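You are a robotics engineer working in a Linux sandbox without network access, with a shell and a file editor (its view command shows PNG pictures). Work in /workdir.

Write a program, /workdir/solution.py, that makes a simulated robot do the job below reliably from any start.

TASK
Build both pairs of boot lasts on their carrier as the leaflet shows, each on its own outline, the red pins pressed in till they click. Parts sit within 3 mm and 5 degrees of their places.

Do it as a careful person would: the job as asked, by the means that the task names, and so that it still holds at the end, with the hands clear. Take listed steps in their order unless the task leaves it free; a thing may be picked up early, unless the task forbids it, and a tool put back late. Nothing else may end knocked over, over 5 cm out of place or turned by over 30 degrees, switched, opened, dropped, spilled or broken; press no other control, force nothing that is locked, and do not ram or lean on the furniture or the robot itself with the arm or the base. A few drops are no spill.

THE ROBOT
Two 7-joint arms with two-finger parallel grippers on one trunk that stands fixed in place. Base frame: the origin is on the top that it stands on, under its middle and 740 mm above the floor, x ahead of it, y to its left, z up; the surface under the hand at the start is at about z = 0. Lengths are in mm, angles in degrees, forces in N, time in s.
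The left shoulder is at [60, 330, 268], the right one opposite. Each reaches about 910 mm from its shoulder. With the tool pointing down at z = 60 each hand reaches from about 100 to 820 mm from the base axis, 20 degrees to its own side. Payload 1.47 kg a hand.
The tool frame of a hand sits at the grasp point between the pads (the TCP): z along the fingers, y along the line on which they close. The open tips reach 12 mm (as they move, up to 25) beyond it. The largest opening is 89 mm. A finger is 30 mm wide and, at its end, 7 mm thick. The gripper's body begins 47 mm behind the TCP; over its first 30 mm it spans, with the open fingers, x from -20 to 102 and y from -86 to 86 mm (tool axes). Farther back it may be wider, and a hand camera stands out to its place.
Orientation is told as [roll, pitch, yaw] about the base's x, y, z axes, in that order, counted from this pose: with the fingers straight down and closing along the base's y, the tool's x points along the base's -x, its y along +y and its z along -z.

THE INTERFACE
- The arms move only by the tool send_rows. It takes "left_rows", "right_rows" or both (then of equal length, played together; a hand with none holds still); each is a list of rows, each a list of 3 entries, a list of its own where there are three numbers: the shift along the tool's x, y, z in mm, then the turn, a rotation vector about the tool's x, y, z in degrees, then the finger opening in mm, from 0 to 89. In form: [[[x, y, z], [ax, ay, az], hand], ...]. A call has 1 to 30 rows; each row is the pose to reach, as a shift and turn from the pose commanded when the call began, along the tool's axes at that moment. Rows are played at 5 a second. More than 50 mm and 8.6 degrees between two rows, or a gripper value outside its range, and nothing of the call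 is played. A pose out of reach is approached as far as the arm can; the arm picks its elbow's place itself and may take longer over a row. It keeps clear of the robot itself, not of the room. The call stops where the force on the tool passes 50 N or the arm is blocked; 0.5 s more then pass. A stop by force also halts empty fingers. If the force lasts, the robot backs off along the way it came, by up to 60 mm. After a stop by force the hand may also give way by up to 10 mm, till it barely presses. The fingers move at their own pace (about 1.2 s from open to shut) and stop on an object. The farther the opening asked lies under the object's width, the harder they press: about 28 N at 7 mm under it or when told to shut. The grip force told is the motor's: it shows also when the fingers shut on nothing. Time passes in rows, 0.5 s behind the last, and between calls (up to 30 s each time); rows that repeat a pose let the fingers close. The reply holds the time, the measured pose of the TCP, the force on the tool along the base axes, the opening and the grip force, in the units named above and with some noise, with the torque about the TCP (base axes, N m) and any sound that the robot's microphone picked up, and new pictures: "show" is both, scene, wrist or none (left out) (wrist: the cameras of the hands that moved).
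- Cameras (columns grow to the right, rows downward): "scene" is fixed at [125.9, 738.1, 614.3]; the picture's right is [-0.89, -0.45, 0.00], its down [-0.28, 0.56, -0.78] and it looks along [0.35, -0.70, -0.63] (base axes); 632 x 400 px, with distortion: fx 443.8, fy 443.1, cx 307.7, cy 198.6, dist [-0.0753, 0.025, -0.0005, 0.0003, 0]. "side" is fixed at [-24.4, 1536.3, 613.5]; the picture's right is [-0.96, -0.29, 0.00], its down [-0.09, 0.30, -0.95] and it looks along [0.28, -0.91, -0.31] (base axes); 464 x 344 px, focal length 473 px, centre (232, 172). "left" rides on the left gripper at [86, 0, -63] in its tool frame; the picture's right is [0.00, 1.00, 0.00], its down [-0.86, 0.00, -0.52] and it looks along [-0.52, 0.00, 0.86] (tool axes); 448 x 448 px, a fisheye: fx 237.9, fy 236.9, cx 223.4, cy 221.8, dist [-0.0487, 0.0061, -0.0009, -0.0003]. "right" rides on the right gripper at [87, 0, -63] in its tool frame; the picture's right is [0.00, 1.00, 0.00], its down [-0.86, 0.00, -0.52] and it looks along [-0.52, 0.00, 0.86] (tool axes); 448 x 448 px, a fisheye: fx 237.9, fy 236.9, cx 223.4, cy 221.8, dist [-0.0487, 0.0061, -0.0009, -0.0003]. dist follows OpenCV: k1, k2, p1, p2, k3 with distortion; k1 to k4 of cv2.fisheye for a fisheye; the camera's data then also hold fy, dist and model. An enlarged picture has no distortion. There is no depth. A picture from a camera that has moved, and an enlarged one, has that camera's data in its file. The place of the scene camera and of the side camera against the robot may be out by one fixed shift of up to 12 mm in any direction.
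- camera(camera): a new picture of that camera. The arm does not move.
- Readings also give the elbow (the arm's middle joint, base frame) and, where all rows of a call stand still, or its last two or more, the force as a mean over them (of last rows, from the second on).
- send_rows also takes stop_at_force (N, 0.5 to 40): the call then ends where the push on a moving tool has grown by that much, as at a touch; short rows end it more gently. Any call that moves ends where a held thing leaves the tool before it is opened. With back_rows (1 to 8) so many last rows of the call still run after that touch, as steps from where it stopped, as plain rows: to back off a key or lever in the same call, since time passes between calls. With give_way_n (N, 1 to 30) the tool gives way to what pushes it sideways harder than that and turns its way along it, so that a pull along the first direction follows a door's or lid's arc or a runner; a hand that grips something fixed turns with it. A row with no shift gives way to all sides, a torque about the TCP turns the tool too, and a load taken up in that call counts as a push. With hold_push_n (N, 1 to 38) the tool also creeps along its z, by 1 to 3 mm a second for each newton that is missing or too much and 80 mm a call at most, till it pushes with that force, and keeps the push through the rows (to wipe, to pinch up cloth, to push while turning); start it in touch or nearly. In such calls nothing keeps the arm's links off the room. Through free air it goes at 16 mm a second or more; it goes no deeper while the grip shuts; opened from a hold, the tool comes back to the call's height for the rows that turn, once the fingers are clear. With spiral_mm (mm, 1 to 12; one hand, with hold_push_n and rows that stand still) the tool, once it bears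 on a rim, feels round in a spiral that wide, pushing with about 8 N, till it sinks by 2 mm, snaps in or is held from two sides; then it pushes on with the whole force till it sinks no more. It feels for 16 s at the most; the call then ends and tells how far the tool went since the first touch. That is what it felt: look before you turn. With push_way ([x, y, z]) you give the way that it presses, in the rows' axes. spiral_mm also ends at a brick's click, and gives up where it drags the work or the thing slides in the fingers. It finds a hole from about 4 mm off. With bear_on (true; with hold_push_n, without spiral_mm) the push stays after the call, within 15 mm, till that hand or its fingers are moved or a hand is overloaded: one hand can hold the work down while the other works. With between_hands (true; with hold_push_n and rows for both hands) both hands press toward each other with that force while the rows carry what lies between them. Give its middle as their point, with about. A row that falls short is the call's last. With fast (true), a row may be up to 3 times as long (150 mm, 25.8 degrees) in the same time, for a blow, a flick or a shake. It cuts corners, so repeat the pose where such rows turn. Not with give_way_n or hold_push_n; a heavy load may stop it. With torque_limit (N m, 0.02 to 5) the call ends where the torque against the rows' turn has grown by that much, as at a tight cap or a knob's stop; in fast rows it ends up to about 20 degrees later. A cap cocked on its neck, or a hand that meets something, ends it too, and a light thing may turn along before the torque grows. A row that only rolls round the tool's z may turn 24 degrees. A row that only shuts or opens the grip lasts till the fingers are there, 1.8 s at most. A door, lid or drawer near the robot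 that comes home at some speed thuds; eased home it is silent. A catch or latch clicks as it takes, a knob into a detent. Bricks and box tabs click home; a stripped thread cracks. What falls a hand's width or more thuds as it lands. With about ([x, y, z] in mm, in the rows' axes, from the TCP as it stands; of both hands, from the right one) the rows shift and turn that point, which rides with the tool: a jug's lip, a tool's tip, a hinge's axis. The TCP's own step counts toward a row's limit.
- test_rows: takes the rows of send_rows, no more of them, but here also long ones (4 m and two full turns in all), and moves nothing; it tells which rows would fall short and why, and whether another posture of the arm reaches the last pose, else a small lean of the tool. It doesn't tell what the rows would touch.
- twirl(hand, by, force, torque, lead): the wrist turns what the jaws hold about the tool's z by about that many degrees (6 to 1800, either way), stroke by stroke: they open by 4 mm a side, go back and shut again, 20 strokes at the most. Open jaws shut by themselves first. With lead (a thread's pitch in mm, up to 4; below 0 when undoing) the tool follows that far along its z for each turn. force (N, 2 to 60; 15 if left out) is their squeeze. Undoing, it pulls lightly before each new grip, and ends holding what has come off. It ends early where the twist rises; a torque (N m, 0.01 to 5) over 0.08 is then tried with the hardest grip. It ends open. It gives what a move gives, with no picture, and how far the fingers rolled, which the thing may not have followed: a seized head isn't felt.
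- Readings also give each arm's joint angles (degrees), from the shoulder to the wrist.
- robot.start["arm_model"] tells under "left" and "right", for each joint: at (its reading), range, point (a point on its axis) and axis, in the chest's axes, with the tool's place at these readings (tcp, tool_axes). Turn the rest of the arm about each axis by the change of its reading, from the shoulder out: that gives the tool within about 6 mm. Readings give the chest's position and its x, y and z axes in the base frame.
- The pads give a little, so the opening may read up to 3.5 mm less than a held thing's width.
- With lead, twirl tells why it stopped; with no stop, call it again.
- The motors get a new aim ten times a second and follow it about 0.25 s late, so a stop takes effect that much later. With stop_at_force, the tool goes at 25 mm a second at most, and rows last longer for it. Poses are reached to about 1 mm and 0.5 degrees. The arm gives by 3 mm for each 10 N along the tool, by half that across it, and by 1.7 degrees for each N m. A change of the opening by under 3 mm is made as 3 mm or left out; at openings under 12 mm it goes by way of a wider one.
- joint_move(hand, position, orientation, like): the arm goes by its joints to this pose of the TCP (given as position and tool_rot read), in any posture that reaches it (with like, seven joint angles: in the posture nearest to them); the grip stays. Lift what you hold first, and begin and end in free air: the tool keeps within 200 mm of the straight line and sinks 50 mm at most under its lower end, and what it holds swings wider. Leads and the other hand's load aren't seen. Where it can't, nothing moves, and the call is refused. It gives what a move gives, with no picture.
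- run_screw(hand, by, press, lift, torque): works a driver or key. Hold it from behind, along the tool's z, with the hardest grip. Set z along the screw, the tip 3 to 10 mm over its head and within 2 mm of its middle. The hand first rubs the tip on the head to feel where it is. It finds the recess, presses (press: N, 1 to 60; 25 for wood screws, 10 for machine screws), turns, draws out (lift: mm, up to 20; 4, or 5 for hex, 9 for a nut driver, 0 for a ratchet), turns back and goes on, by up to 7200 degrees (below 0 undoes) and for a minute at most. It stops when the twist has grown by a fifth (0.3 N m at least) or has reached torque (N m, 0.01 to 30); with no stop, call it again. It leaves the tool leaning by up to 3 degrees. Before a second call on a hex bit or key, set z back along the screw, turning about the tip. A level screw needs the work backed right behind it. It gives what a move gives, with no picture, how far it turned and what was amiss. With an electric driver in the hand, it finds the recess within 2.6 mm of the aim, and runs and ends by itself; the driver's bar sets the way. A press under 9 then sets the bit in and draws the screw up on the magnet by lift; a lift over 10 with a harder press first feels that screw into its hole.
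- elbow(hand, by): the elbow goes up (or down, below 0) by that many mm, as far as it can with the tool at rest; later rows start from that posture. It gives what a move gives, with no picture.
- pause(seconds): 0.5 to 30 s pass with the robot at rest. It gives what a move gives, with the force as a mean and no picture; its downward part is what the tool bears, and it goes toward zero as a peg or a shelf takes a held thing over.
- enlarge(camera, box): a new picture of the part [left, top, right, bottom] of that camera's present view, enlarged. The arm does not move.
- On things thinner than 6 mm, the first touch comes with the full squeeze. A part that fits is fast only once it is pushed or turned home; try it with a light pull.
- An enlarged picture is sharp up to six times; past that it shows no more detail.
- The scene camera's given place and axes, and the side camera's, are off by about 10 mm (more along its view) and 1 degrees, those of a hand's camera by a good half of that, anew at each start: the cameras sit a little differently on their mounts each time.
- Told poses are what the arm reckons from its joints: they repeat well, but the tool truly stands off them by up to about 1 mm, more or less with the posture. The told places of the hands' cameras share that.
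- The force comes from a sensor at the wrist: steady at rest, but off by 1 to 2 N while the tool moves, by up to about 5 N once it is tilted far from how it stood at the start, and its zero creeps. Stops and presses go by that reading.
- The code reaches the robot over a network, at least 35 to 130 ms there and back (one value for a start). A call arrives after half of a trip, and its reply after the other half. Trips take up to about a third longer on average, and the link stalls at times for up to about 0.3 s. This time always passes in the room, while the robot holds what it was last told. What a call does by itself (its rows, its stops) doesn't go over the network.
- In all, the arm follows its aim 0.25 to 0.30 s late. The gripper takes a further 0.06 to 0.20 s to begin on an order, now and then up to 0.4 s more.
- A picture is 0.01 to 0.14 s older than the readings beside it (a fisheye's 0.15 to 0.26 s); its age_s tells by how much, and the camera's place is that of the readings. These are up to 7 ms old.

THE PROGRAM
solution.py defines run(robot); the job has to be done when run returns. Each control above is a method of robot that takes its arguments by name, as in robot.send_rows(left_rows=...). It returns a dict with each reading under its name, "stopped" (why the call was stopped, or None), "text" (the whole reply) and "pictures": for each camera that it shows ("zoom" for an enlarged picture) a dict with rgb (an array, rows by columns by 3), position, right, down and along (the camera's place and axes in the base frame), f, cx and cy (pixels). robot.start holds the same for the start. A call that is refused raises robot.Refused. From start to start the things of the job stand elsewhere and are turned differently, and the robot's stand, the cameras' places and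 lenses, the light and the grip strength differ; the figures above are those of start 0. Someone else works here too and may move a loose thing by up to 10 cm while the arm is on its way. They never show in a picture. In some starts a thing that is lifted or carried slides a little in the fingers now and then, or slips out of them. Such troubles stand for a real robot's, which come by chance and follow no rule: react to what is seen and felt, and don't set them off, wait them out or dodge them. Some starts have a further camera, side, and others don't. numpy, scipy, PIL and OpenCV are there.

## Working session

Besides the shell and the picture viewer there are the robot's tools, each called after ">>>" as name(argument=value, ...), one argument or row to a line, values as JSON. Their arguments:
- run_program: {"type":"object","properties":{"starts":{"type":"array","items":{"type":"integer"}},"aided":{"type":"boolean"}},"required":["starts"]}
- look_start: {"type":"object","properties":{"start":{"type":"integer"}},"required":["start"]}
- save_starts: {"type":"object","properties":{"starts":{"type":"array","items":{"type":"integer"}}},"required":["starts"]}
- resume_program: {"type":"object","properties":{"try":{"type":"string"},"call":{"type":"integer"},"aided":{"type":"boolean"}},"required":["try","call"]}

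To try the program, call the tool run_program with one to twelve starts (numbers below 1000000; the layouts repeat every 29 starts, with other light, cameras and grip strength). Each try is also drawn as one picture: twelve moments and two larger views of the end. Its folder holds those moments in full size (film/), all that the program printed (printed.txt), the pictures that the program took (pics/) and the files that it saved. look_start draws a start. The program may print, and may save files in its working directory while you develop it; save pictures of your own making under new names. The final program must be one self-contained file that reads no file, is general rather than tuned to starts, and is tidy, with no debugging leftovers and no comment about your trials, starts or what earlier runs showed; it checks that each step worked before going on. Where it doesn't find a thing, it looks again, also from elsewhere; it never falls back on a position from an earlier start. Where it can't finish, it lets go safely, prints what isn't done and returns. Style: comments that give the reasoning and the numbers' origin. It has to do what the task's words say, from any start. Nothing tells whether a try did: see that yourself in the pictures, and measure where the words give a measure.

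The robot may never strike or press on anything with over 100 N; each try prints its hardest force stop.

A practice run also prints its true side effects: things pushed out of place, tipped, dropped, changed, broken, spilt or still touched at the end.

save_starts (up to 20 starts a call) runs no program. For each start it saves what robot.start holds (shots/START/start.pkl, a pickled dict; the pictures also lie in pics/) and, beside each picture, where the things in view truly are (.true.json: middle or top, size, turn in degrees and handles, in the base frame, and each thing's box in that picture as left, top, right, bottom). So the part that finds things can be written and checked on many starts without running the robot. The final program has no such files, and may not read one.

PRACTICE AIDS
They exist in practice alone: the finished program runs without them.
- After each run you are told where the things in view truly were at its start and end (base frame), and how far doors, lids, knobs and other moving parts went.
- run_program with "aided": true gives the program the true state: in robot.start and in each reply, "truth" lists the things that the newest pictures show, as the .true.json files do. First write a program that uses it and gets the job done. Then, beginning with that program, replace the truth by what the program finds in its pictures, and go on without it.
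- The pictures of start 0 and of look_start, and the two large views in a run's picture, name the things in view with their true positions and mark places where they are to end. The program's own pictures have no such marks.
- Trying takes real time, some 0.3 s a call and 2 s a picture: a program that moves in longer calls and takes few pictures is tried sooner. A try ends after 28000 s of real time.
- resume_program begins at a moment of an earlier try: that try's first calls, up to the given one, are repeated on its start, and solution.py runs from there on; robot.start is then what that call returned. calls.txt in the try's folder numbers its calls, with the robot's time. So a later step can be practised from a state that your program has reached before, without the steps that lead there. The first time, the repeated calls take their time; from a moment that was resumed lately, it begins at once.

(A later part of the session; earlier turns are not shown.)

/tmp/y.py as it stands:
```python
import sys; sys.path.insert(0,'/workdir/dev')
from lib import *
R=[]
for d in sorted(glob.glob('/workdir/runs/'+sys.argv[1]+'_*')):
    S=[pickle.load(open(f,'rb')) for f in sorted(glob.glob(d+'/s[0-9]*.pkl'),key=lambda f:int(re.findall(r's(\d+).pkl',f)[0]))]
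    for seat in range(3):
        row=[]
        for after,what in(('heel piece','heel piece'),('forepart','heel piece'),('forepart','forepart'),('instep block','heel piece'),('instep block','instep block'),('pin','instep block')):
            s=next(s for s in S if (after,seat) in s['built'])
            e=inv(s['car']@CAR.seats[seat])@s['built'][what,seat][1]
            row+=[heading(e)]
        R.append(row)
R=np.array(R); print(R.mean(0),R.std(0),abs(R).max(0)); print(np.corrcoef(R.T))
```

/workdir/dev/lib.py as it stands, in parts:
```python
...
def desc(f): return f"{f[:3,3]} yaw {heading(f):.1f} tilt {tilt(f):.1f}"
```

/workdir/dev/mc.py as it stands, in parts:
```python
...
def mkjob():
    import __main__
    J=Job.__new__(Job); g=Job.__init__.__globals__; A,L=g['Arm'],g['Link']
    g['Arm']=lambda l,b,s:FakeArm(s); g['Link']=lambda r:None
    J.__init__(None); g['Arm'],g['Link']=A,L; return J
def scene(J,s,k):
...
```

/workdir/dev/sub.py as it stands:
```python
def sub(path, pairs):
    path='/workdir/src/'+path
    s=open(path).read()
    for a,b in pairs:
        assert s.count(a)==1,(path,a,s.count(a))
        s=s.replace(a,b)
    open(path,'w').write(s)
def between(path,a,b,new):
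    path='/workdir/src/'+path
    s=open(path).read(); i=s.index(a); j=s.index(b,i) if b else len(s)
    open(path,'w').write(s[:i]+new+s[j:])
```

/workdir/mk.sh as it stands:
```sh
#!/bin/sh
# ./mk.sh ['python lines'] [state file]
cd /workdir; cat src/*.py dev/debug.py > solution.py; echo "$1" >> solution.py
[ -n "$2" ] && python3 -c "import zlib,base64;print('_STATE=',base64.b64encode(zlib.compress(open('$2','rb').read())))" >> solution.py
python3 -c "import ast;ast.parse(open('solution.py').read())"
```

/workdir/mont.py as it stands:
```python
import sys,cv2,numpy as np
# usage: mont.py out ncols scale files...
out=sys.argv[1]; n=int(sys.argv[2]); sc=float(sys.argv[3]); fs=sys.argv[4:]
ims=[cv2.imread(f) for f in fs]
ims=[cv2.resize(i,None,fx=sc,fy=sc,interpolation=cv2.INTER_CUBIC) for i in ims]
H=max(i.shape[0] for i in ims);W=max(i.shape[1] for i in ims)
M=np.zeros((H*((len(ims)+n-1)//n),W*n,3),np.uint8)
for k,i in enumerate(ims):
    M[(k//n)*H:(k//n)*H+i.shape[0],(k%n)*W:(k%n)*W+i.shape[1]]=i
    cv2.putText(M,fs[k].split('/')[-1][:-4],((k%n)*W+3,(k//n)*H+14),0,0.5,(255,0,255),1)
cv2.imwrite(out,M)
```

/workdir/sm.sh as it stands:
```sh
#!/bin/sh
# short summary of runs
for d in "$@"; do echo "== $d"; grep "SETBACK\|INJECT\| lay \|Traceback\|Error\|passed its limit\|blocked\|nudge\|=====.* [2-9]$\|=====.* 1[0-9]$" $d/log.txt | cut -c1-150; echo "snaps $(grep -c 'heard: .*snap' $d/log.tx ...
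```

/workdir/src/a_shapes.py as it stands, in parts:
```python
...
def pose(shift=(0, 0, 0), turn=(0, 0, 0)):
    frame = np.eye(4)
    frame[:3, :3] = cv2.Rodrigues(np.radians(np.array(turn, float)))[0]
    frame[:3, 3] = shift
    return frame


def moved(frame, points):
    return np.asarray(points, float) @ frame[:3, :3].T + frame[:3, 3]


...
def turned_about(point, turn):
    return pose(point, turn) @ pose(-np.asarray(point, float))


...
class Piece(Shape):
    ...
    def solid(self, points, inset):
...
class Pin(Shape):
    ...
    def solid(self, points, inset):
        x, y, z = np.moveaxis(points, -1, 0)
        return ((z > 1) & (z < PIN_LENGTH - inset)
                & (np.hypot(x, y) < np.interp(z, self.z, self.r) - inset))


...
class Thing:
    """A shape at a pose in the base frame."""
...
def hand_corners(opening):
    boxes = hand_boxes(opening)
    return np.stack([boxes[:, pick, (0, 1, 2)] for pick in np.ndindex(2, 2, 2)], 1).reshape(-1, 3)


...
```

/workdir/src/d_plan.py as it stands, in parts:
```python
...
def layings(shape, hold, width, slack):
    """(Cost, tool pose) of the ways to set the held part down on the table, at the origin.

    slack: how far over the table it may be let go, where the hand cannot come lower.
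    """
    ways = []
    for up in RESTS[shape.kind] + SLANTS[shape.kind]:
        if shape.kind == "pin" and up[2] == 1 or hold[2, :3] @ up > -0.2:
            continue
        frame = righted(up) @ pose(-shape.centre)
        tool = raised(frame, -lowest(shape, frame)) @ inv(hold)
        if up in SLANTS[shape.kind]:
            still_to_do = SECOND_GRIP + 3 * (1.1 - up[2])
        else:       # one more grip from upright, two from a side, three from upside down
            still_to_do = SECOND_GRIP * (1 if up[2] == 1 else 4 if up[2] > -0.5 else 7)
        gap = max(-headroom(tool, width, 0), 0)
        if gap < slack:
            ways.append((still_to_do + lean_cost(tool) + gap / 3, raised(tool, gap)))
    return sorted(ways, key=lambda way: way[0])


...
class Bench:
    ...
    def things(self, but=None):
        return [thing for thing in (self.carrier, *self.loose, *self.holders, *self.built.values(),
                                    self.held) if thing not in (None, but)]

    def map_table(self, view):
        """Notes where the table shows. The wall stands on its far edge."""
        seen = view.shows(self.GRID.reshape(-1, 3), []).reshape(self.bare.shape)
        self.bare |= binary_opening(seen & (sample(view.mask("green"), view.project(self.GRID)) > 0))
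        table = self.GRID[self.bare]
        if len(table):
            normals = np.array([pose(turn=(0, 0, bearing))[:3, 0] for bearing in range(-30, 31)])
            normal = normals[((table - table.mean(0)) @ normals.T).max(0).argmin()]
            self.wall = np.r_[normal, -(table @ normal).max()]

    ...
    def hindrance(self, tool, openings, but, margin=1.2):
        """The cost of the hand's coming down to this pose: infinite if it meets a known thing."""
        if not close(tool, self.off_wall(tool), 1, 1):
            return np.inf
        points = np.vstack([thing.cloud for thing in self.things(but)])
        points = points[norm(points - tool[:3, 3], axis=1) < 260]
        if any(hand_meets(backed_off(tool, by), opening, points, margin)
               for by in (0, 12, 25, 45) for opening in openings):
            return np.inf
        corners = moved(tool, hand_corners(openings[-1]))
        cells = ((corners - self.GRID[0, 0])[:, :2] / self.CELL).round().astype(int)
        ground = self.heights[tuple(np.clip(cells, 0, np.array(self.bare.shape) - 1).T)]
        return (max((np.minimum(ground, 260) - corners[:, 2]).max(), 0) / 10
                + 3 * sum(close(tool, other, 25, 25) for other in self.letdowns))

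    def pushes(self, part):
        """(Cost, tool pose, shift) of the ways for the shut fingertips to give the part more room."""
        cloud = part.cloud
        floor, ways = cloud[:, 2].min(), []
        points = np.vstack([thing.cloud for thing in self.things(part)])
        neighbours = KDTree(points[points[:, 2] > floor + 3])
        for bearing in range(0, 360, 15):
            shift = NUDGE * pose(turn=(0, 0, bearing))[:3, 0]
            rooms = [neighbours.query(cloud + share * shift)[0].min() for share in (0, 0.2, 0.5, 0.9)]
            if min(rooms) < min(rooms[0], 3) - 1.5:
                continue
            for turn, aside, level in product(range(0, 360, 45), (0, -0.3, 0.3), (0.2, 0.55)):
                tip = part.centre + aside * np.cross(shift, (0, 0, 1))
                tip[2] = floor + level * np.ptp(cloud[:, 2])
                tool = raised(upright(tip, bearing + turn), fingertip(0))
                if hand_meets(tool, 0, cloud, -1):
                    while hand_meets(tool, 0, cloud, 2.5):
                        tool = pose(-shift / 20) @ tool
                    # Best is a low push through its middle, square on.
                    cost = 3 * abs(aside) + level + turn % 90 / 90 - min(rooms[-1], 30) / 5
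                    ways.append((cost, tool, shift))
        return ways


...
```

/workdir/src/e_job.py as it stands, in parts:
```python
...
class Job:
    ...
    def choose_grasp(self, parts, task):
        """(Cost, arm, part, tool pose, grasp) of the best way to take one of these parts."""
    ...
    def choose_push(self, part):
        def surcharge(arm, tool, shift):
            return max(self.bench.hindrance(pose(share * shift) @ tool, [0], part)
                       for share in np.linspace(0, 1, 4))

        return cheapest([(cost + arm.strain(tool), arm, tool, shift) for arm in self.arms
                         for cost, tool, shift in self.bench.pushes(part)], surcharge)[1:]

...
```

>>> run_program(
  starts=[1006,1500,921,980,1301,809,1564,492],
)

```text
start 1006: the program ran to its end; ended at 804 s after 426 calls; force stops 0; side effects: none; picture: runs/038_start1006/film.png
truly, at the start (base frame, mm): last carrier middle [411.0, 22.0, 14.0], turned -80.0 degrees; yellow heel piece middle [449.0, 359.0, 42.0], turned 13.0 degrees; yellow left forepart middle [311.0, -260.0, 25.0], turned 18.0 degrees; yellow instep block middle [368.0, 239.0, 27.0], turned 13.0 degrees; yellow heel piece middle [529.0, -198.0, 42.0], turned 13.0 degrees; yellow right forepart middle [225.0, 322.0, 25.0], turned 8.0 degrees; yellow instep block middle [460.0, -328.0, 27.0], turned 13.0 degrees; blue heel piece middle [464.0, 256.0, 42.0], turned 11.0 degrees; blue left forepart middle [347.0, -361.0, 26.0], turned 16.0 degrees; blue instep block middle [349.0, 344.0, 27.0], turned 11.0 degrees; blue heel piece middle [554.0, -300.0, 42.0], turned 12.0 degrees; blue right forepart middle [250.0, 219.0, 26.0], turned 7.0 degrees; blue instep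 block middle [432.0, -226.0, 27.0], turned 12.0 degrees; red lock pin middle [318.0, 284.0, 28.0], turned 100.0 degrees; red lock pin middle [406.0, 300.0, 28.0], turned 100.0 degrees; red lock pin middle [407.0, -288.0, 28.0], turned 105.0 degrees
truly, at the end (base frame, mm): last carrier middle [411.0, 22.0, 14.0], turned -80.0 degrees; yellow heel piece middle [347.0, 132.0, 49.0], turned 10.0 degrees; yellow left forepart middle [416.0, 143.0, 32.0], turned 10.0 degrees; yellow instep block middle [390.0, 140.0, 64.0], turned 10.0 degrees; yellow heel piece middle [361.0, 54.0, 49.0], turned 10.0 degrees; yellow right forepart middle [429.0, 67.0, 32.0], turned 10.0 degrees; yellow instep block middle [404.0, 61.0, 64.0], turned 10.0 degrees; blue heel piece middle [386.0, -105.0, 49.0], turned 10.0 degrees; blue left forepart middle [451.0, -14.0, 34.0], turned 10.0 degrees; blue instep block middle [433.0, -97.0, 64.0], turned 10.0 degrees; blue heel piece middle [372.0, -26.0, 49.0], turned 10.0 degrees; blue right forepart middle [464.0, -89.0, 34.0], turned 10.0 degrees; blue instep block middle [419.0, -18.0, 64.0], turned 11.0 degrees; red lock pin middle [412.0, 62.0, 52.0], turned 110.0 degrees; red lock pin middle [399.0, 142.0, 52.0], turned 111.0 degrees; red lock pin middle [441.0, -96.0, 52.0], turned 146.0 degrees
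real 1106 calls 426 sim 804.4

start 1500: the program ran to its end; ended at 799 s after 437 calls; force stops 0; side effects: none; picture: runs/038_start1500/film.png
truly, at the start (base frame, mm): last carrier middle [415.0, -7.0, 14.0], turned -80.0 degrees; yellow heel piece middle [452.0, 330.0, 42.0], turned 13.0 degrees; yellow left forepart middle [311.0, -282.0, 25.0], turned 18.0 degrees; yellow instep block middle [372.0, 210.0, 27.0], turned 13.0 degrees; yellow heel piece middle [530.0, -222.0, 42.0], turned 13.0 degrees; yellow right forepart middle [228.0, 293.0, 25.0], turned 8.0 degrees; yellow instep block middle [460.0, -351.0, 27.0], turned 13.0 degrees; blue heel piece middle [468.0, 227.0, 42.0], turned 11.0 degrees; blue left forepart middle [346.0, -383.0, 26.0], turned 16.0 degrees; blue instep block middle [353.0, 315.0, 27.0], turned 11.0 degrees; blue heel piece middle [554.0, -324.0, 42.0], turned 12.0 degrees; blue right forepart middle [254.0, 190.0, 26.0], turned 7.0 degrees; blue instep block middle [433.0, -249.0, 27.0], turned 12.0 degrees; red lock pin middle [321.0, 255.0, 28.0], turned 100.0 degrees; red lock pin middle [410.0, 272.0, 28.0], turned 100.0 degrees; red lock pin middle [407.0, -311.0, 28.0], turned 105.0 degrees
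truly, at the end (base frame, mm): last carrier middle [415.0, -7.0, 14.0], turned -80.0 degrees; yellow heel piece middle [351.0, 103.0, 49.0], turned 10.0 degrees; yellow left forepart middle [420.0, 114.0, 32.0], turned 10.0 degrees; yellow instep block middle [395.0, 111.0, 64.0], turned 10.0 degrees; yellow heel piece middle [365.0, 25.0, 49.0], turned 11.0 degrees; yellow right forepart middle [434.0, 39.0, 32.0], turned 11.0 degrees; yellow instep block middle [408.0, 33.0, 64.0], turned 11.0 degrees; blue heel piece middle [391.0, -134.0, 49.0], turned 10.0 degrees; blue left forepart middle [455.0, -43.0, 34.0], turned 10.0 degrees; blue instep block middle [437.0, -125.0, 64.0], turned 10.0 degrees; blue heel piece middle [376.0, -55.0, 49.0], turned 10.0 degrees; blue right forepart middle [469.0, -117.0, 34.0], turned 10.0 degrees; blue instep block middle [423.0, -47.0, 64.0], turned 10.0 degrees; red lock pin middle [446.0, -123.0, 52.0], turned 111.0 degrees; red lock pin middle [403.0, 113.0, 53.0], turned 81.0 degrees; red lock pin middle [431.0, -46.0, 52.0], turned 115.0 degrees
real 1088 calls 437 sim 798.6

start 921: the program ran to its end; ended at 800 s after 415 calls; force stops 0; side effects: none; picture: runs/038_start921/film.png
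truly, at the start (base frame, mm): last carrier middle [350.0, -116.0, 14.0], turned 2.0 degrees; yellow heel piece middle [527.0, 167.0, 42.0], turned -5.0 degrees; yellow left forepart middle [229.0, -361.0, 25.0], turned 2.0 degrees; yellow instep block middle [412.0, 79.0, 27.0], turned -5.0 degrees; yellow heel piece middle [456.0, -363.0, 42.0], turned -3.0 degrees; yellow right forepart middle [303.0, 204.0, 25.0], turned -10.0 degrees; yellow instep block middle [353.0, -469.0, 27.0], turned -3.0 degrees; blue heel piece middle [509.0, 65.0, 42.0], turned -7.0 degrees; blue left forepart middle [235.0, -469.0, 26.0], turned 0.0 degrees; blue instep block middle [427.0, 184.0, 27.0], turned -7.0 degrees; blue heel piece middle [451.0, -467.0, 42.0], turned -4.0 degrees; blue right forepart middle [294.0, 98.0, 26.0], turned -11.0 degrees; blue instep block middle [355.0, -362.0, 27.0], turned -4.0 degrees; red lock pin middle [379.0, 138.0, 28.0], turned 82.0 degrees; red lock pin middle [468.0, 125.0, 28.0], turned 82.0 degrees; red lock pin middle [313.0, -415.0, 28.0], turned 89.0 degrees
truly, at the end (base frame, mm): last carrier middle [350.0, -116.0, 14.0], turned 2.0 degrees; yellow heel piece middle [312.0, -160.0, 49.0], turned 92.0 degrees; yellow left forepart middle [231.0, -92.0, 32.0], turned 92.0 degrees; yellow instep block middle [310.0, -116.0, 64.0], turned 92.0 degrees; yellow heel piece middle [232.0, -162.0, 49.0], turned 92.0 degrees; yellow right forepart middle [308.0, -91.0, 32.0], turned 92.0 degrees; yellow instep block middle [230.0, -118.0, 64.0], turned 92.0 degrees; blue heel piece middle [472.0, -159.0, 49.0], turned 92.0 degrees; blue left forepart middle [392.0, -82.0, 34.0], turned 91.0 degrees; blue instep block middle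 [471.0, -111.0, 64.0], turned 91.0 degrees; blue heel piece middle [391.0, -161.0, 49.0], turned 91.0 degrees; blue right forepart middle [468.0, -79.0, 34.0], turned 91.0 degrees; blue instep block middle [390.0, -114.0, 64.0], turned 92.0 degrees; red lock pin middle [470.0, -103.0, 53.0], turned -96.0 degrees; red lock pin middle [230.0, -109.0, 52.0], turned 114.0 degrees; red lock pin middle [390.0, -106.0, 52.0], turned -179.0 degrees
real 1125 calls 415 sim 800.2

start 980: the program ran to its end; ended at 785 s after 426 calls; force stops 0; side effects: none; picture: runs/038_start980/film.png
truly, at the start (base frame, mm): last carrier middle [388.0, -19.0, 14.0], turned -96.0 degrees; yellow heel piece middle [520.0, 294.0, 42.0], turned -3.0 degrees; yellow left forepart middle [235.0, -226.0, 25.0], turned -3.0 degrees; yellow instep block middle [409.0, 202.0, 27.0], turned -3.0 degrees; yellow heel piece middle [461.0, -248.0, 42.0], turned -8.0 degrees; yellow right forepart middle [295.0, 322.0, 25.0], turned -8.0 degrees; yellow instep block middle [349.0, -344.0, 27.0], turned -8.0 degrees; blue heel piece middle [506.0, 190.0, 42.0], turned -5.0 degrees; blue left forepart middle [232.0, -334.0, 26.0], turned -5.0 degrees; blue instep block middle [420.0, 307.0, 27.0], turned -5.0 degrees; blue heel piece middle [447.0, -352.0, 42.0], turned -9.0 degrees; blue right forepart middle [290.0, 216.0, 26.0], turned -9.0 degrees; blue instep block middle [361.0, -239.0, 27.0], turned -9.0 degrees; red lock pin middle [373.0, 259.0, 28.0], turned 84.0 degrees; red lock pin middle [463.0, 249.0, 28.0], turned 84.0 degrees; red lock pin middle [314.0, -288.0, 28.0], turned 84.0 degrees
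truly, at the end (base frame, mm): last carrier middle [388.0, -19.0, 14.0], turned -96.0 degrees; yellow heel piece middle [358.0, 105.0, 49.0], turned -6.0 degrees; yellow left forepart middle [428.0, 97.0, 32.0], turned -6.0 degrees; yellow instep block middle [402.0, 101.0, 64.0], turned -6.0 degrees; yellow heel piece middle [350.0, 25.0, 49.0], turned -7.0 degrees; yellow right forepart middle [420.0, 19.0, 32.0], turned -6.0 degrees; yellow instep block middle [394.0, 20.0, 64.0], turned -6.0 degrees; blue heel piece middle [329.0, -133.0, 49.0], turned -6.0 degrees; blue left forepart middle [417.0, -64.0, 34.0], turned -6.0 degrees; blue instep block middle [376.0, -138.0, 64.0], turned -6.0 degrees; blue heel piece middle [338.0, -54.0, 49.0], turned -6.0 degrees; blue right forepart middle [408.0, -140.0, 34.0], turned -6.0 degrees; blue instep block middle [385.0, -59.0, 64.0], turned -6.0 degrees; red lock pin middle [403.0, 20.0, 52.0], turned 78.0 degrees; red lock pin middle [411.0, 100.0, 52.0], turned -12.0 degrees; red lock pin middle [384.0, -140.0, 52.0], turned 78.0 degrees
real 1066 calls 426 sim 785.0

start 1301: the program ran to its end; ended at 884 s after 445 calls; force stops 0; side effects: none; picture: runs/038_start1301/film.png
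truly, at the start (base frame, mm): last carrier middle [306.0, -106.0, 14.0], turned -1.0 degrees; yellow heel piece middle [532.0, 239.0, 42.0], turned -3.0 degrees; yellow left forepart middle [254.0, -323.0, 25.0], turned 1.0 degrees; yellow instep block middle [421.0, 146.0, 27.0], turned -3.0 degrees; yellow heel piece middle [481.0, -330.0, 42.0], turned -4.0 degrees; yellow right forepart middle [306.0, 266.0, 25.0], turned -8.0 degrees; yellow instep block middle [376.0, -433.0, 27.0], turned -4.0 degrees; blue heel piece middle [518.0, 136.0, 42.0], turned -5.0 degrees; blue left forepart middle [258.0, -431.0, 26.0], turned -1.0 degrees; blue instep block middle [432.0, 252.0, 27.0], turned -5.0 degrees; blue heel piece middle [473.0, -435.0, 42.0], turned -5.0 degrees; blue right forepart middle [303.0, 160.0, 26.0], turned -9.0 degrees; blue instep block middle [380.0, -327.0, 27.0], turned -5.0 degrees; red lock pin middle [385.0, 204.0, 28.0], turned 84.0 degrees; red lock pin middle [475.0, 195.0, 28.0], turned 84.0 degrees; red lock pin middle [337.0, -379.0, 28.0], turned 88.0 degrees
truly, at the end (base frame, mm): last carrier middle [306.0, -106.0, 14.0], turned -1.0 degrees; yellow heel piece middle [186.0, -148.0, 49.0], turned 88.0 degrees; yellow left forepart middle [189.0, -78.0, 32.0], turned 88.0 degrees; yellow instep block middle [266.0, -105.0, 64.0], turned 89.0 degrees; yellow heel piece middle [265.0, -149.0, 49.0], turned 89.0 degrees; yellow right forepart middle [265.0, -79.0, 32.0], turned 89.0 degrees; yellow instep block middle [186.0, -103.0, 64.0], turned 89.0 degrees; blue heel piece middle [426.0, -155.0, 49.0], turned 89.0 degrees; blue left forepart middle [350.0, -74.0, 34.0], turned 88.0 degrees; blue instep block middle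 [427.0, -107.0, 64.0], turned 88.0 degrees; blue heel piece middle [345.0, -153.0, 49.0], turned 88.0 degrees; blue right forepart middle [426.0, -74.0, 34.0], turned 88.0 degrees; blue instep block middle [347.0, -106.0, 64.0], turned 88.0 degrees; red lock pin middle [428.0, -98.0, 52.0], turned 142.0 degrees; red lock pin middle [187.0, -95.0, 53.0], turned 114.0 degrees; red lock pin middle [347.0, -98.0, 52.0], turned 177.0 degrees
real 1285 calls 445 sim 883.7

start 809: the program ran to its end; ended at 815 s after 434 calls; force stops 0; side effects: none; picture: runs/038_start809/film.png
truly, at the start (base frame, mm): last carrier middle [387.0, -121.0, 14.0], turned -103.0 degrees; yellow heel piece middle [553.0, 175.0, 42.0], turned -10.0 degrees; yellow left forepart middle [204.0, -323.0, 25.0], turned -10.0 degrees; yellow instep block middle [432.0, 96.0, 27.0], turned -10.0 degrees; yellow heel piece middle [425.0, -372.0, 42.0], turned -15.0 degrees; yellow right forepart middle [333.0, 228.0, 25.0], turned -15.0 degrees; yellow instep block middle [303.0, -454.0, 27.0], turned -15.0 degrees; blue heel piece middle [527.0, 74.0, 42.0], turned -12.0 degrees; blue left forepart middle [187.0, -429.0, 26.0], turned -12.0 degrees; blue instep block middle [456.0, 199.0, 27.0], turned -12.0 degrees; blue heel piece middle [399.0, -474.0, 42.0], turned -16.0 degrees; blue right forepart middle [316.0, 123.0, 26.0], turned -16.0 degrees; blue instep block middle [327.0, -351.0, 27.0], turned -16.0 degrees; red lock pin middle [404.0, 157.0, 28.0], turned 77.0 degrees; red lock pin middle [491.0, 137.0, 28.0], turned 77.0 degrees; red lock pin middle [275.0, -393.0, 28.0], turned 77.0 degrees
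truly, at the end (base frame, mm): last carrier middle [387.0, -121.0, 14.0], turned -103.0 degrees; yellow heel piece middle [354.0, -72.0, 49.0], turned -13.0 degrees; yellow left forepart middle [439.0, -13.0, 32.0], turned -13.0 degrees; yellow instep block middle [414.0, -5.0, 64.0], turned -13.0 degrees; yellow heel piece middle [371.0, 5.0, 49.0], turned -14.0 degrees; yellow right forepart middle [422.0, -87.0, 32.0], turned -13.0 degrees; yellow instep block middle [397.0, -83.0, 64.0], turned -13.0 degrees; blue heel piece middle [315.0, -228.0, 49.0], turned -13.0 degrees; blue left forepart middle [410.0, -170.0, 34.0], turned -13.0 degrees; blue instep block middle [361.0, -238.0, 64.0], turned -12.0 degrees; blue heel piece middle [333.0, -150.0, 49.0], turned -13.0 degrees; blue right forepart middle [394.0, -244.0, 34.0], turned -13.0 degrees; blue instep block middle [379.0, -161.0, 64.0], turned -13.0 degrees; red lock pin middle [387.0, -163.0, 53.0], turned -176.0 degrees; red lock pin middle [423.0, -7.0, 52.0], turned -25.0 degrees; red lock pin middle [369.0, -240.0, 52.0], turned 64.0 degrees
real 1146 calls 434 sim 814.5

start 1564: the program ran to its end; ended at 869 s after 450 calls; force stops 0; side effects: none; picture: runs/038_start1564/film.png
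truly, at the start (base frame, mm): last carrier middle [383.0, 47.0, 14.0], turned -86.0 degrees; yellow heel piece middle [459.0, 378.0, 42.0], turned 7.0 degrees; yellow left forepart middle [252.0, -204.0, 25.0], turned 4.0 degrees; yellow instep block middle [365.0, 267.0, 27.0], turned 7.0 degrees; yellow heel piece middle [479.0, -196.0, 42.0], turned -1.0 degrees; yellow right forepart middle [232.0, 366.0, 25.0], turned 2.0 degrees; yellow instep block middle [381.0, -306.0, 27.0], turned -1.0 degrees; blue heel piece middle [463.0, 273.0, 42.0], turned 5.0 degrees; blue left forepart middle [263.0, -311.0, 26.0], turned 2.0 degrees; blue instep block middle [358.0, 374.0, 27.0], turned 5.0 degrees; blue heel piece middle [478.0, -301.0, 42.0], turned -2.0 degrees; blue right forepart middle [246.0, 261.0, 26.0], turned 1.0 degrees; blue instep block middle [378.0, -200.0, 27.0], turned -2.0 degrees; red lock pin middle [320.0, 318.0, 28.0], turned 94.0 degrees; red lock pin middle [410.0, 324.0, 28.0], turned 94.0 degrees; red lock pin middle [338.0, -254.0, 28.0], turned 91.0 degrees
truly, at the end (base frame, mm): last carrier middle [383.0, 47.0, 14.0], turned -86.0 degrees; yellow heel piece middle [332.0, 163.0, 49.0], turned 4.0 degrees; yellow left forepart middle [401.0, 167.0, 32.0], turned 4.0 degrees; yellow instep block middle [376.0, 166.0, 64.0], turned 4.0 degrees; yellow heel piece middle [337.0, 83.0, 49.0], turned 4.0 degrees; yellow right forepart middle [406.0, 89.0, 32.0], turned 4.0 degrees; yellow instep block middle [381.0, 86.0, 64.0], turned 3.0 degrees; blue heel piece middle [345.0, -76.0, 49.0], turned 4.0 degrees; blue left forepart middle [419.0, 6.0, 34.0], turned 4.0 degrees; blue instep block middle [392.0, -73.0, 64.0],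 turned 4.0 degrees; blue heel piece middle [339.0, 3.0, 49.0], turned 4.0 degrees; blue right forepart middle [424.0, -68.0, 34.0], turned 4.0 degrees; blue instep block middle [386.0, 6.0, 64.0], turned 4.0 degrees; red lock pin middle [389.0, 86.0, 52.0], turned 97.0 degrees; red lock pin middle [384.0, 167.0, 52.0], turned 98.0 degrees; red lock pin middle [400.0, -73.0, 52.0], turned 95.0 degrees
real 1200 calls 450 sim 868.9

start 492: the program ran to its end; ended at 901 s after 475 calls; force stops 1, the hardest at 50 N; side effects: none; picture: runs/038_start492/film.png
truly, at the start (base frame, mm): last carrier middle [290.0, -4.0, 14.0], turned -177.0 degrees; yellow heel piece middle [494.0, 356.0, 42.0], turned 4.0 degrees; yellow left forepart middle [267.0, -204.0, 25.0], turned 5.0 degrees; yellow instep block middle [395.0, 251.0, 27.0], turned 4.0 degrees; yellow heel piece middle [494.0, -192.0, 42.0], turned 0.0 degrees; yellow right forepart middle [267.0, 356.0, 25.0], turned -1.0 degrees; yellow instep block middle [398.0, -303.0, 27.0], turned 0.0 degrees; blue heel piece middle [493.0, 251.0, 42.0], turned 2.0 degrees; blue left forepart middle [280.0, -310.0, 26.0], turned 3.0 degrees; blue instep block middle [394.0, 357.0, 27.0], turned 2.0 degrees; blue heel piece middle [496.0, -297.0, 42.0], turned -1.0 degrees; blue right forepart middle [276.0, 251.0, 26.0], turned -2.0 degrees; blue instep block middle [394.0, -197.0, 27.0], turned -1.0 degrees; red lock pin middle [353.0, 304.0, 28.0], turned 91.0 degrees; red lock pin middle [443.0, 305.0, 28.0], turned 91.0 degrees; red lock pin middle [354.0, -252.0, 28.0], turned 92.0 degrees
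truly, at the end (base frame, mm): last carrier middle [290.0, -3.0, 14.0], turned -177.0 degrees; yellow heel piece middle [329.0, 42.0, 49.0], turned -87.0 degrees; yellow left forepart middle [410.0, -24.0, 32.0], turned -87.0 degrees; yellow instep block middle [410.0, 1.0, 64.0], turned -87.0 degrees; yellow heel piece middle [408.0, 45.0, 49.0], turned -87.0 degrees; yellow right forepart middle [333.0, -29.0, 32.0], turned -87.0 degrees; yellow instep block middle [331.0, -2.0, 64.0], turned -87.0 degrees; blue heel piece middle [248.0, 41.0, 49.0], turned -87.0 degrees; blue left forepart middle [250.0, -39.0, 34.0], turned -87.0 degrees; blue instep block middle [170.0, -10.0, 64.0], turned -87.0 degrees; blue heel piece middle [168.0, 37.0, 49.0], turned -87.0 degrees; blue right forepart middle [173.0, -42.0, 34.0], turned -87.0 degrees; blue instep block middle [251.0, -6.0, 64.0], turned -87.0 degrees; red lock pin middle [170.0, -18.0, 52.0], turned 3.0 degrees; red lock pin middle [251.0, -14.0, 52.0], turned -27.0 degrees; red lock pin middle [331.0, -11.0, 52.0], turned 5.0 degrees
real 1175 calls 475 sim 901.2
```

```bash
cd /workdir && cp solution.py /tmp/good3.py && ./sm.sh runs/038_* ; grep -h "heard" runs/038_*/log.txt | sed 's/.*heard/heard/' | cut -c1-60 | sort | uniq -c | sort -rn | head; (cd dev; python3 /tmp/y.py 038 | head -1); grep -v "   fit" runs/038_start492/log.txt | grep -B8 -A12 "passed its limit" | cut -c1-260
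```

```text
== runs/038_start1006
snaps 4 in 16 sunk 16
== runs/038_start1301
snaps 4 in 18 sunk 17
== runs/038_start1500
234  432.2 SETBACK build the part is not where it was
234  432.2 ===== ('instep block', 0) yellow instep block 2
snaps 4 in 16 sunk 16
== runs/038_start1564
146  246.2 SETBACK build the part is not where it was
146  246.2 ===== ('forepart', 0) yellow left forepart 2
155  261.0 nudge right [ 316.  -280.6   38.6]r[180.   0. 150.] [-30.3  17.5   0. ]
161  283.2 SETBACK build the fingers cannot get at the part
161  283.2 ===== ('forepart', 0) yellow left forepart 3
snaps 4 in 16 sunk 17
== runs/038_start492
 80  133.2 SETBACK build the part is not where it was
 80  133.2 ===== ('heel piece', 1) yellow heel piece 2
362  698.2    STOP stopped in row 4 (right hand): the force on the tool passed its limit at 50 N (the reading
snaps 4 in 16 sunk 16
== runs/038_start809
142  247.2 SETBACK hover the part is out of reach
snaps 4 in 16 sunk 17
== runs/038_start921
snaps 4 in 16 sunk 18
== runs/038_start980
snaps 4 in 16 sunk 16
     32 heard: snap
[-0.06 -0.05 -0.01  0.02  0.03  0.02] [0.34 0.53 0.23 0.37 0.3  0.54] [1.43 1.48 0.46 0.72 0.68 1.29]
354  681.5 seated 1.00 [-0.5 -0.1 10.9]r[0.3 2.3 0.1] 0
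356  688.6    STOP stopped in row 20 (right hand): the force on the tool changed by as much as was asked; the
356  688.6 pressed 0 [-0.4 -1.1  1.2]r[-0.2 -0.1  0.2] [-0.2  0.3  0.5] [0. 0. 0.] 0
357  690.2 pressed 6 [-0.5 -1.4  1.4]r[-0.1 -0.3  0.2] [-0.2 -0.5  6.3] [-0.9 -0.2 -4. ] 0
358  691.9 pressed 6 [-0.2 -0.2  5. ]r[ 0.1 -0.4  0.2] [0.4 0.2 6.5] [-1.9 -0.9 -8. ] 0
359  693.5 pressed 12 [-0.7 -1.4  5.4]r[ 0.2 -0.5  0.2] [-0.1 -1.  12. ] [ -1.8  -0.9 -12. ] 0
360  695.1 pressed 16 [-0.5 -1.4  6.1]r[ 0.4 -0.7  0.2] [-0.5 -1.3 16.5] [ -2.8  -2.  -16. ] 0
361  696.8 pressed 22 [-0.8 -1.   6.9]r[ 0.6 -0.9  0.2] [ 0.  -1.9 21.8] [ -4.   -3.2 -20. ] 0
362  698.2    STOP stopped in row 4 (right hand): the force on the tool passed its limit at 50 N (the reading
362  698.2    TEXT heard: snap
362  698.2 pressed 0 [ 0.2 -0.1 11.3]r[ 0.5 -1.1  0.2] [-0.4 -0.6  0.5] [ -4.7  -5.  -24. ] 1
366  702.9 seated 1.00 [-0.5  0.6 -1.3]r[ 0.8 -0.3 -0. ] 1
366  702.9 ===== ('pin', 1) red pin 1
366  702.9 grasp 50.92 right [ 354.6 -252.8    5. ]r[0. 0. 0.] tool [ 365.6 -252.8   66. ]r[180.   0.   0.] hold [-11.  -0.  61.]r[-180.    0.    0.] 13.79
367  708.3    J right [30.9, -23.8, -17.1, 156.0, -9.0, 47.1, 21.4] [364.2, -252.4, 133.8] [-0.3, 0.1, 179.9]
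372  715.4 gripped 13.79 14.10
373  720.6    J right [31.1, -9.7, 19.5, 138.1, 4.2, 51.7, 135.7] [308.0, -23.4, 163.4] [0.3, 0.3, 92.0]
374  720.6 hold [-11.    0.5 -60.8]r[1.  0.2 0.7] 14.10 1.00
377  722.8 hold [-11.    0.5 -60.7]r[1.  0.2 1.3] 14.10 1.00
379  728.0 hold [-12.5   0.3 -60. ]r[0.9 3.5 2.1] 14.10 1.00
379  728.0 in [ 0.1  0.2 23.6]r[ 0. -0. -0.] [ 0.2 -0.3 -0.4]
```

```bash
cd /workdir && awk '$1>=140 && $1<=178' runs/038_start1564/log.txt | grep -v "   J " | cut -c1-220; python3 mont.py /tmp/m.png 4 0.7 runs/038_start1564/o15[0-5]* runs/038_start1564/o16[1-9]*
```

```text
142  238.7    fit yellow left forepart 0.98 [-0.9 -0.7  0.2]r[ 0.3  0.2 -0.2]
143  243.5    STOP stopped in row 21 (left hand): the force on the tool changed by as much as was asked; the 
145  244.5    fit yellow left forepart 0.02 [ 0.2  0.6 -0.4]r[-0.2  0.2  0.5]
146  246.2 SETBACK build the part is not where it was
146  246.2 ===== ('forepart', 0) yellow left forepart 2
154  261.0    fit carrier 1.00 [-1.  -0.8 -0.5]r[-0.  -0.1  0.3]
155  261.0 spot yellow 0 [ 265.8 -244.7   35. ] ('yellow left forepart', 1.0) [ 213.  -245.4    6. ]r[-0.3 -0.1  1.7]
155  261.0 nudge right [ 316.  -280.6   38.6]r[180.   0. 150.] [-30.3  17.5   0. ]
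161  283.2 SETBACK build the fingers cannot get at the part
161  283.2 ===== ('forepart', 0) yellow left forepart 3
166  292.5    fit carrier 1.00 [ 0.1 -0.1 -0.2]r[-0.  -0.   0.1]
167  292.5 spot yellow 0 [ 250.6 -235.2   35. ] ('yellow left forepart', 1.0) [ 199.4 -248.4    5.6]r[ 0.2 -0.1 19.8]
167  292.5 grasp 51.93 left [ 199.4 -248.4    5.6]r[ 0.2 -0.1 19.8] tool [ 251.7 -231.4   35.6]r[-179.8   -0.1   19.8] hold [-55.   -1.5  30. ]r[-180.    0.    0.] 53.70
174  308.5    fit yellow left forepart 0.99 [-1.3 -0.7 -0.2]r[-0.   0.  -0.2]
176  314.4    fit yellow left forepart 0.89 [ 0.2 -0.5 -0.1]r[-0.5  0.   0.2]
177  316.5 gripped 53.70 53.20
```

View /tmp/m.png

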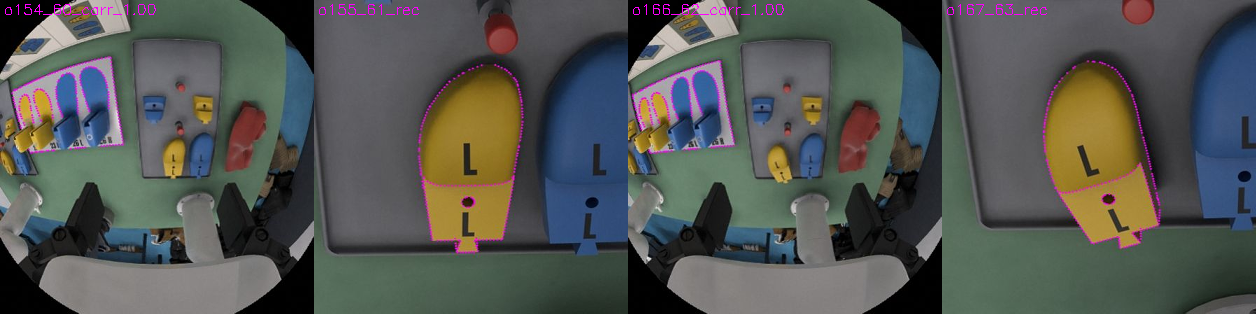

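```bash
cd /workdir/dev && cat > e1.py <<'EOF'
from sub import *
sub('d_plan.py',[('''        corners = moved(tool, hand_corners(openings[-1]))
        cells = ((corners - self.GRID[0, 0])[:, :2] / self.CELL).round().astype(int)
        ground = self.heights[tuple(np.clip(cells, 0, np.array(self.bare.shape) - 1).T)]
        return (max((np.minimum(ground, 260) - corners[:, 2]).max(), 0) / 10
''','''        corners = moved(tool, hand_corners(openings[-1]))
        ground = np.minimum(self.heights[self.cells(corners)], 260)     # the leaflet's height
        return (max((ground - corners[:, 2]).max(), 0) / 10
'''),
('''    def map_table(self, view):''','''    def cells(self, points):
        index = ((points - self.GRID[0, 0])[:, :2] / self.CELL).round().astype(int)
        return tuple(np.clip(index, 0, np.array(self.bare.shape) - 1).T)

    def map_table(self, view):'''),
('''                continue
            for turn, aside, level in''','''                continue
            # Pushed on against a rim, the part would take the tray along.
            over_rim = np.mean(self.bare[self.cells(cloud)] != self.bare[self.cells(cloud + shift)])
            gain = min(rooms[-1], 25) / 8 - 15 * over_rim
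            for turn, aside, level in'''),
('''                    cost = 3 * abs(aside) + level + turn % 90 / 90 - min(rooms[-1], 30) / 5
                    ways.append((cost, tool, shift))''','''                    ways.append((3 * abs(aside) + level + turn % 90 / 90 - gain, tool, shift))''')])
EOF
python3 e1.py; cat > mc2.py <<'EOF'
import mc
from mc import *
rng=mc.rng=np.random.default_rng(int(sys.argv[1])); J=mkjob(); S=collections.Counter()
for i in range(int(sys.argv[2])):
    s,k=int(rng.integers(29)),int(rng.integers(12)); task,part=scene(J,s,k); B=J.bench; sh=part.shape
    while True:
        a=rng.uniform(0,6.28); d=rng.uniform(30,100)*np.array([np.cos(a),np.sin(a),0])
        f=pose(d)@turned_about(part.centre,(0,0,rng.normal(0,8)))@part.frame; t=Thing(sh,f)
        if not any(o.shape.solid(moved(inv(o.frame),t.cloud),0).any() or sh.solid(moved(inv(f),o.cloud),.5).any() for o in B.things()): break
    B.loose.append(t); ok=len(J.choose_grasp([t],task))>1; n=0
    while not ok and n<4:
        p=J.choose_push(t); n+=1
        if not p: break
        t.frame=pose(p[2]*.85)@t.frame; ok=len(J.choose_grasp([t],task))>1
    S[task[0],n,ok]+=1
    if not ok: print(s,task,desc(t.frame),d)
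print(sorted(S.items()))
EOF
(timeout 560 python3 mc2.py 1 200 > /tmp/mc1.txt & timeout 560 python3 mc2.py 2 200 > /tmp/mc2.txt; wait; cat /tmp/mc1.txt /tmp/mc2.txt | cut -c1-700)
```

```text
[(('forepart', 0, True), 67), (('forepart', 1, True), 4), (('heel piece', 0, True), 55), (('instep block', 0, True), 73), (('instep block', 1, True), 1)]
15 ('forepart', 2) [  38.55 -374.78    5.  ] yaw -7.0 tilt 0.0 [-68.34 -65.61   0.  ]
[(('forepart', 0, True), 68), (('forepart', 1, True), 4), (('forepart', 2, True), 1), (('forepart', 4, False), 1), (('heel piece', 0, True), 73), (('instep block', 0, True), 53)]
```

```bash
cd /workdir && for r in 037_start1142:358 037_start1581:369 037_start1495:151 038_start1500:234 038_start492:80; do d=${r%:*}; n=${r#*:}; echo "= $d"; awk -v n=$n '$1>=n-14 && $1<=n+22' runs/$d/log.txt | grep "grasp\|spot\|STOP\|SETBACK" | cut -c1-150; done
```

```text
= 037_start1142
347  647.9    STOP stopped in row 18 (left hand): the force on the tool changed by as much as was asked; the 
354  657.1 grasp 50.29 right [ 427.3 -333.4    5. ]r[0. 0. 0.] tool [ 435.3 -333.4   65. ]r[180.   0.   0.] hold [-8. -0. 60.]r[-180.    0.    0.] 13.
358  666.2 SETBACK build the part is not where it was
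363  671.1 spot red 0 [ 418.8 -344.    35. ] ('red pin', 1.0) [ 422.9 -344.3    3.4]r[ 0.4  1.2 21. ]
364  671.1 spot red 0 [ 325.9 -344.4   35. ] ('red pin', 1.0) [ 331.7 -344.     4.1]r[-0.   3.6  3.2]
364  671.1 grasp 50.19 right [ 424.9 -344.2    5. ]r[0. 0. 0.] tool [ 432.9 -344.2   65. ]r[180.   0.   0.] hold [-8. -0. 60.]r[-180.    0.    0.] 13.
378  697.8    STOP stopped in row 15 (right hand): the force on the tool changed by as much as was asked; the
= 037_start1581
356  645.5    STOP stopped in row 20 (left hand): the force on the tool changed by as much as was asked; the 
365  657.9 grasp 50.25 right [ 392.4 -312.2    5. ]r[0. 0. 0.] tool [ 400.4 -312.2   65. ]r[180.   0.   0.] hold [-8. -0. 60.]r[-180.    0.    0.] 13.
369  667.1 SETBACK build the part is not where it was
374  671.8 spot red 0 [ 382.7 -320.9   35. ] ('red pin', 0.8695652173913043) [ 386.8 -321.2    1.4]r[0.  0.2 4.5]
375  671.8 spot red 0 [ 292.2 -302.    35. ] ('red pin', 0.9855072463768116) [ 298.4 -302.7    4.7]r[0.5 4.  5. ]
375  671.8 grasp 50.15 right [ 389.6 -321.1    5. ]r[0. 0. 0.] tool [ 397.6 -321.1   65. ]r[180.   0.   0.] hold [-8. -0. 60.]r[-180.    0.    0.] 13.
389  696.1    STOP stopped in row 13 (right hand): the force on the tool changed by as much as was asked; the
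= 037_start1495
137  233.6    STOP stopped in row 13 (left hand): the force on the tool changed by as much as was asked; the 
141  239.0 grasp 50.91 right [ 276.6 -267.     5.6]r[ 0.  -0.2 14.2] tool [ 309.5 -259.1   35.7]r[-180.    -0.2   14.2] hold [-34.   -0.4  30. ]r[-180
148  255.9    STOP stopped in row 20 (right hand): the force on the tool changed by as much as was asked; the
151  258.6 SETBACK build the part is not where it was
156  263.2 spot yellow 0 [ 335.8 -285.4   35. ] ('yellow left forepart', 1.0) [ 284.1 -294.4    5.8]r[ 0.5 -0.2 12.7]
156  263.2 grasp 50.84 right [ 284.1 -294.4    5.8]r[ 0.5 -0.2 12.7] tool [ 318.  -287.3   35.9]r[-179.5    7.3   12.7] hold [-30.6  -0.2  34.2]r[-180
170  294.1    STOP stopped in row 30 (right hand): the force on the tool changed by as much as was asked; the
= 038_start1500
220  406.6    STOP stopped in row 30 (right hand): the force on the tool changed by as much as was asked; the
225  412.9 grasp 50.57 left [355.  205.8 -24.5]r[-0.2  0.3 13.7] tool [377.6 211.5  38.3]r[179.8   0.3  13.7] hold [-23.  -0.  63.]r[-180.    0.    0.
234  432.2 SETBACK build the part is not where it was
239  437.5 spot yellow 0 [446.4 245.6  35. ] ('yellow instep block', 1.0) [421.4 243.2 -24. ]r[ 0.2  0.4 13.9]
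240  437.5 spot red 0 [313.6 256.5  35. ] ('red pin', 1.0) [319.5 254.8   3.1]r[-0.   0.3  7.7]
240  437.5 grasp 50.42 left [421.4 243.2 -24. ]r[ 0.2  0.4 13.9] tool [444.2 248.6  38.9]r[-179.8    0.4   13.9] hold [-23.  -0.  63.]r[-180.    0.   
254  465.7    STOP stopped in row 22 (left hand): the force on the tool changed by as much as was asked; the 
= 038_start492
 70  114.9    STOP stopped in row 11 (right hand): the force on the tool changed by as much as was asked; the
 74  120.5 grasp 50.33 left [521.6 355.3   6.1]r[ 0.  -0.   3.3] tool [501.6 354.1  44.1]r[-180.    -0.     3.3] hold [20. -0. 38.]r[-180.    0.    0.
 80  133.2 SETBACK build the part is not where it was
 85  137.9 spot yellow 0 [497.4 324.7  35. ] ('yellow heel piece', 0.9981343283582089) [523.8 327.1   6. ]r[-0.  -0.1  5.1]
 85  137.9 grasp 50.53 left [523.8 327.1   6. ]r[-0.  -0.1  5.1] tool [503.8 325.4  51. ]r[180.   -0.1   5.1] hold [20. -0. 45.]r[-180.    0.    0.] 3
 99  164.9    STOP stopped in row 11 (left hand): the force on the tool changed by as much as was asked; the 
```

```bash
cd /workdir && ./mk.sh "_DROP={'heel piece':1,'forepart':1,'instep block':1,'pin':1}; _ROWS=(4,10)" && echo ok
```

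```text
ok
```

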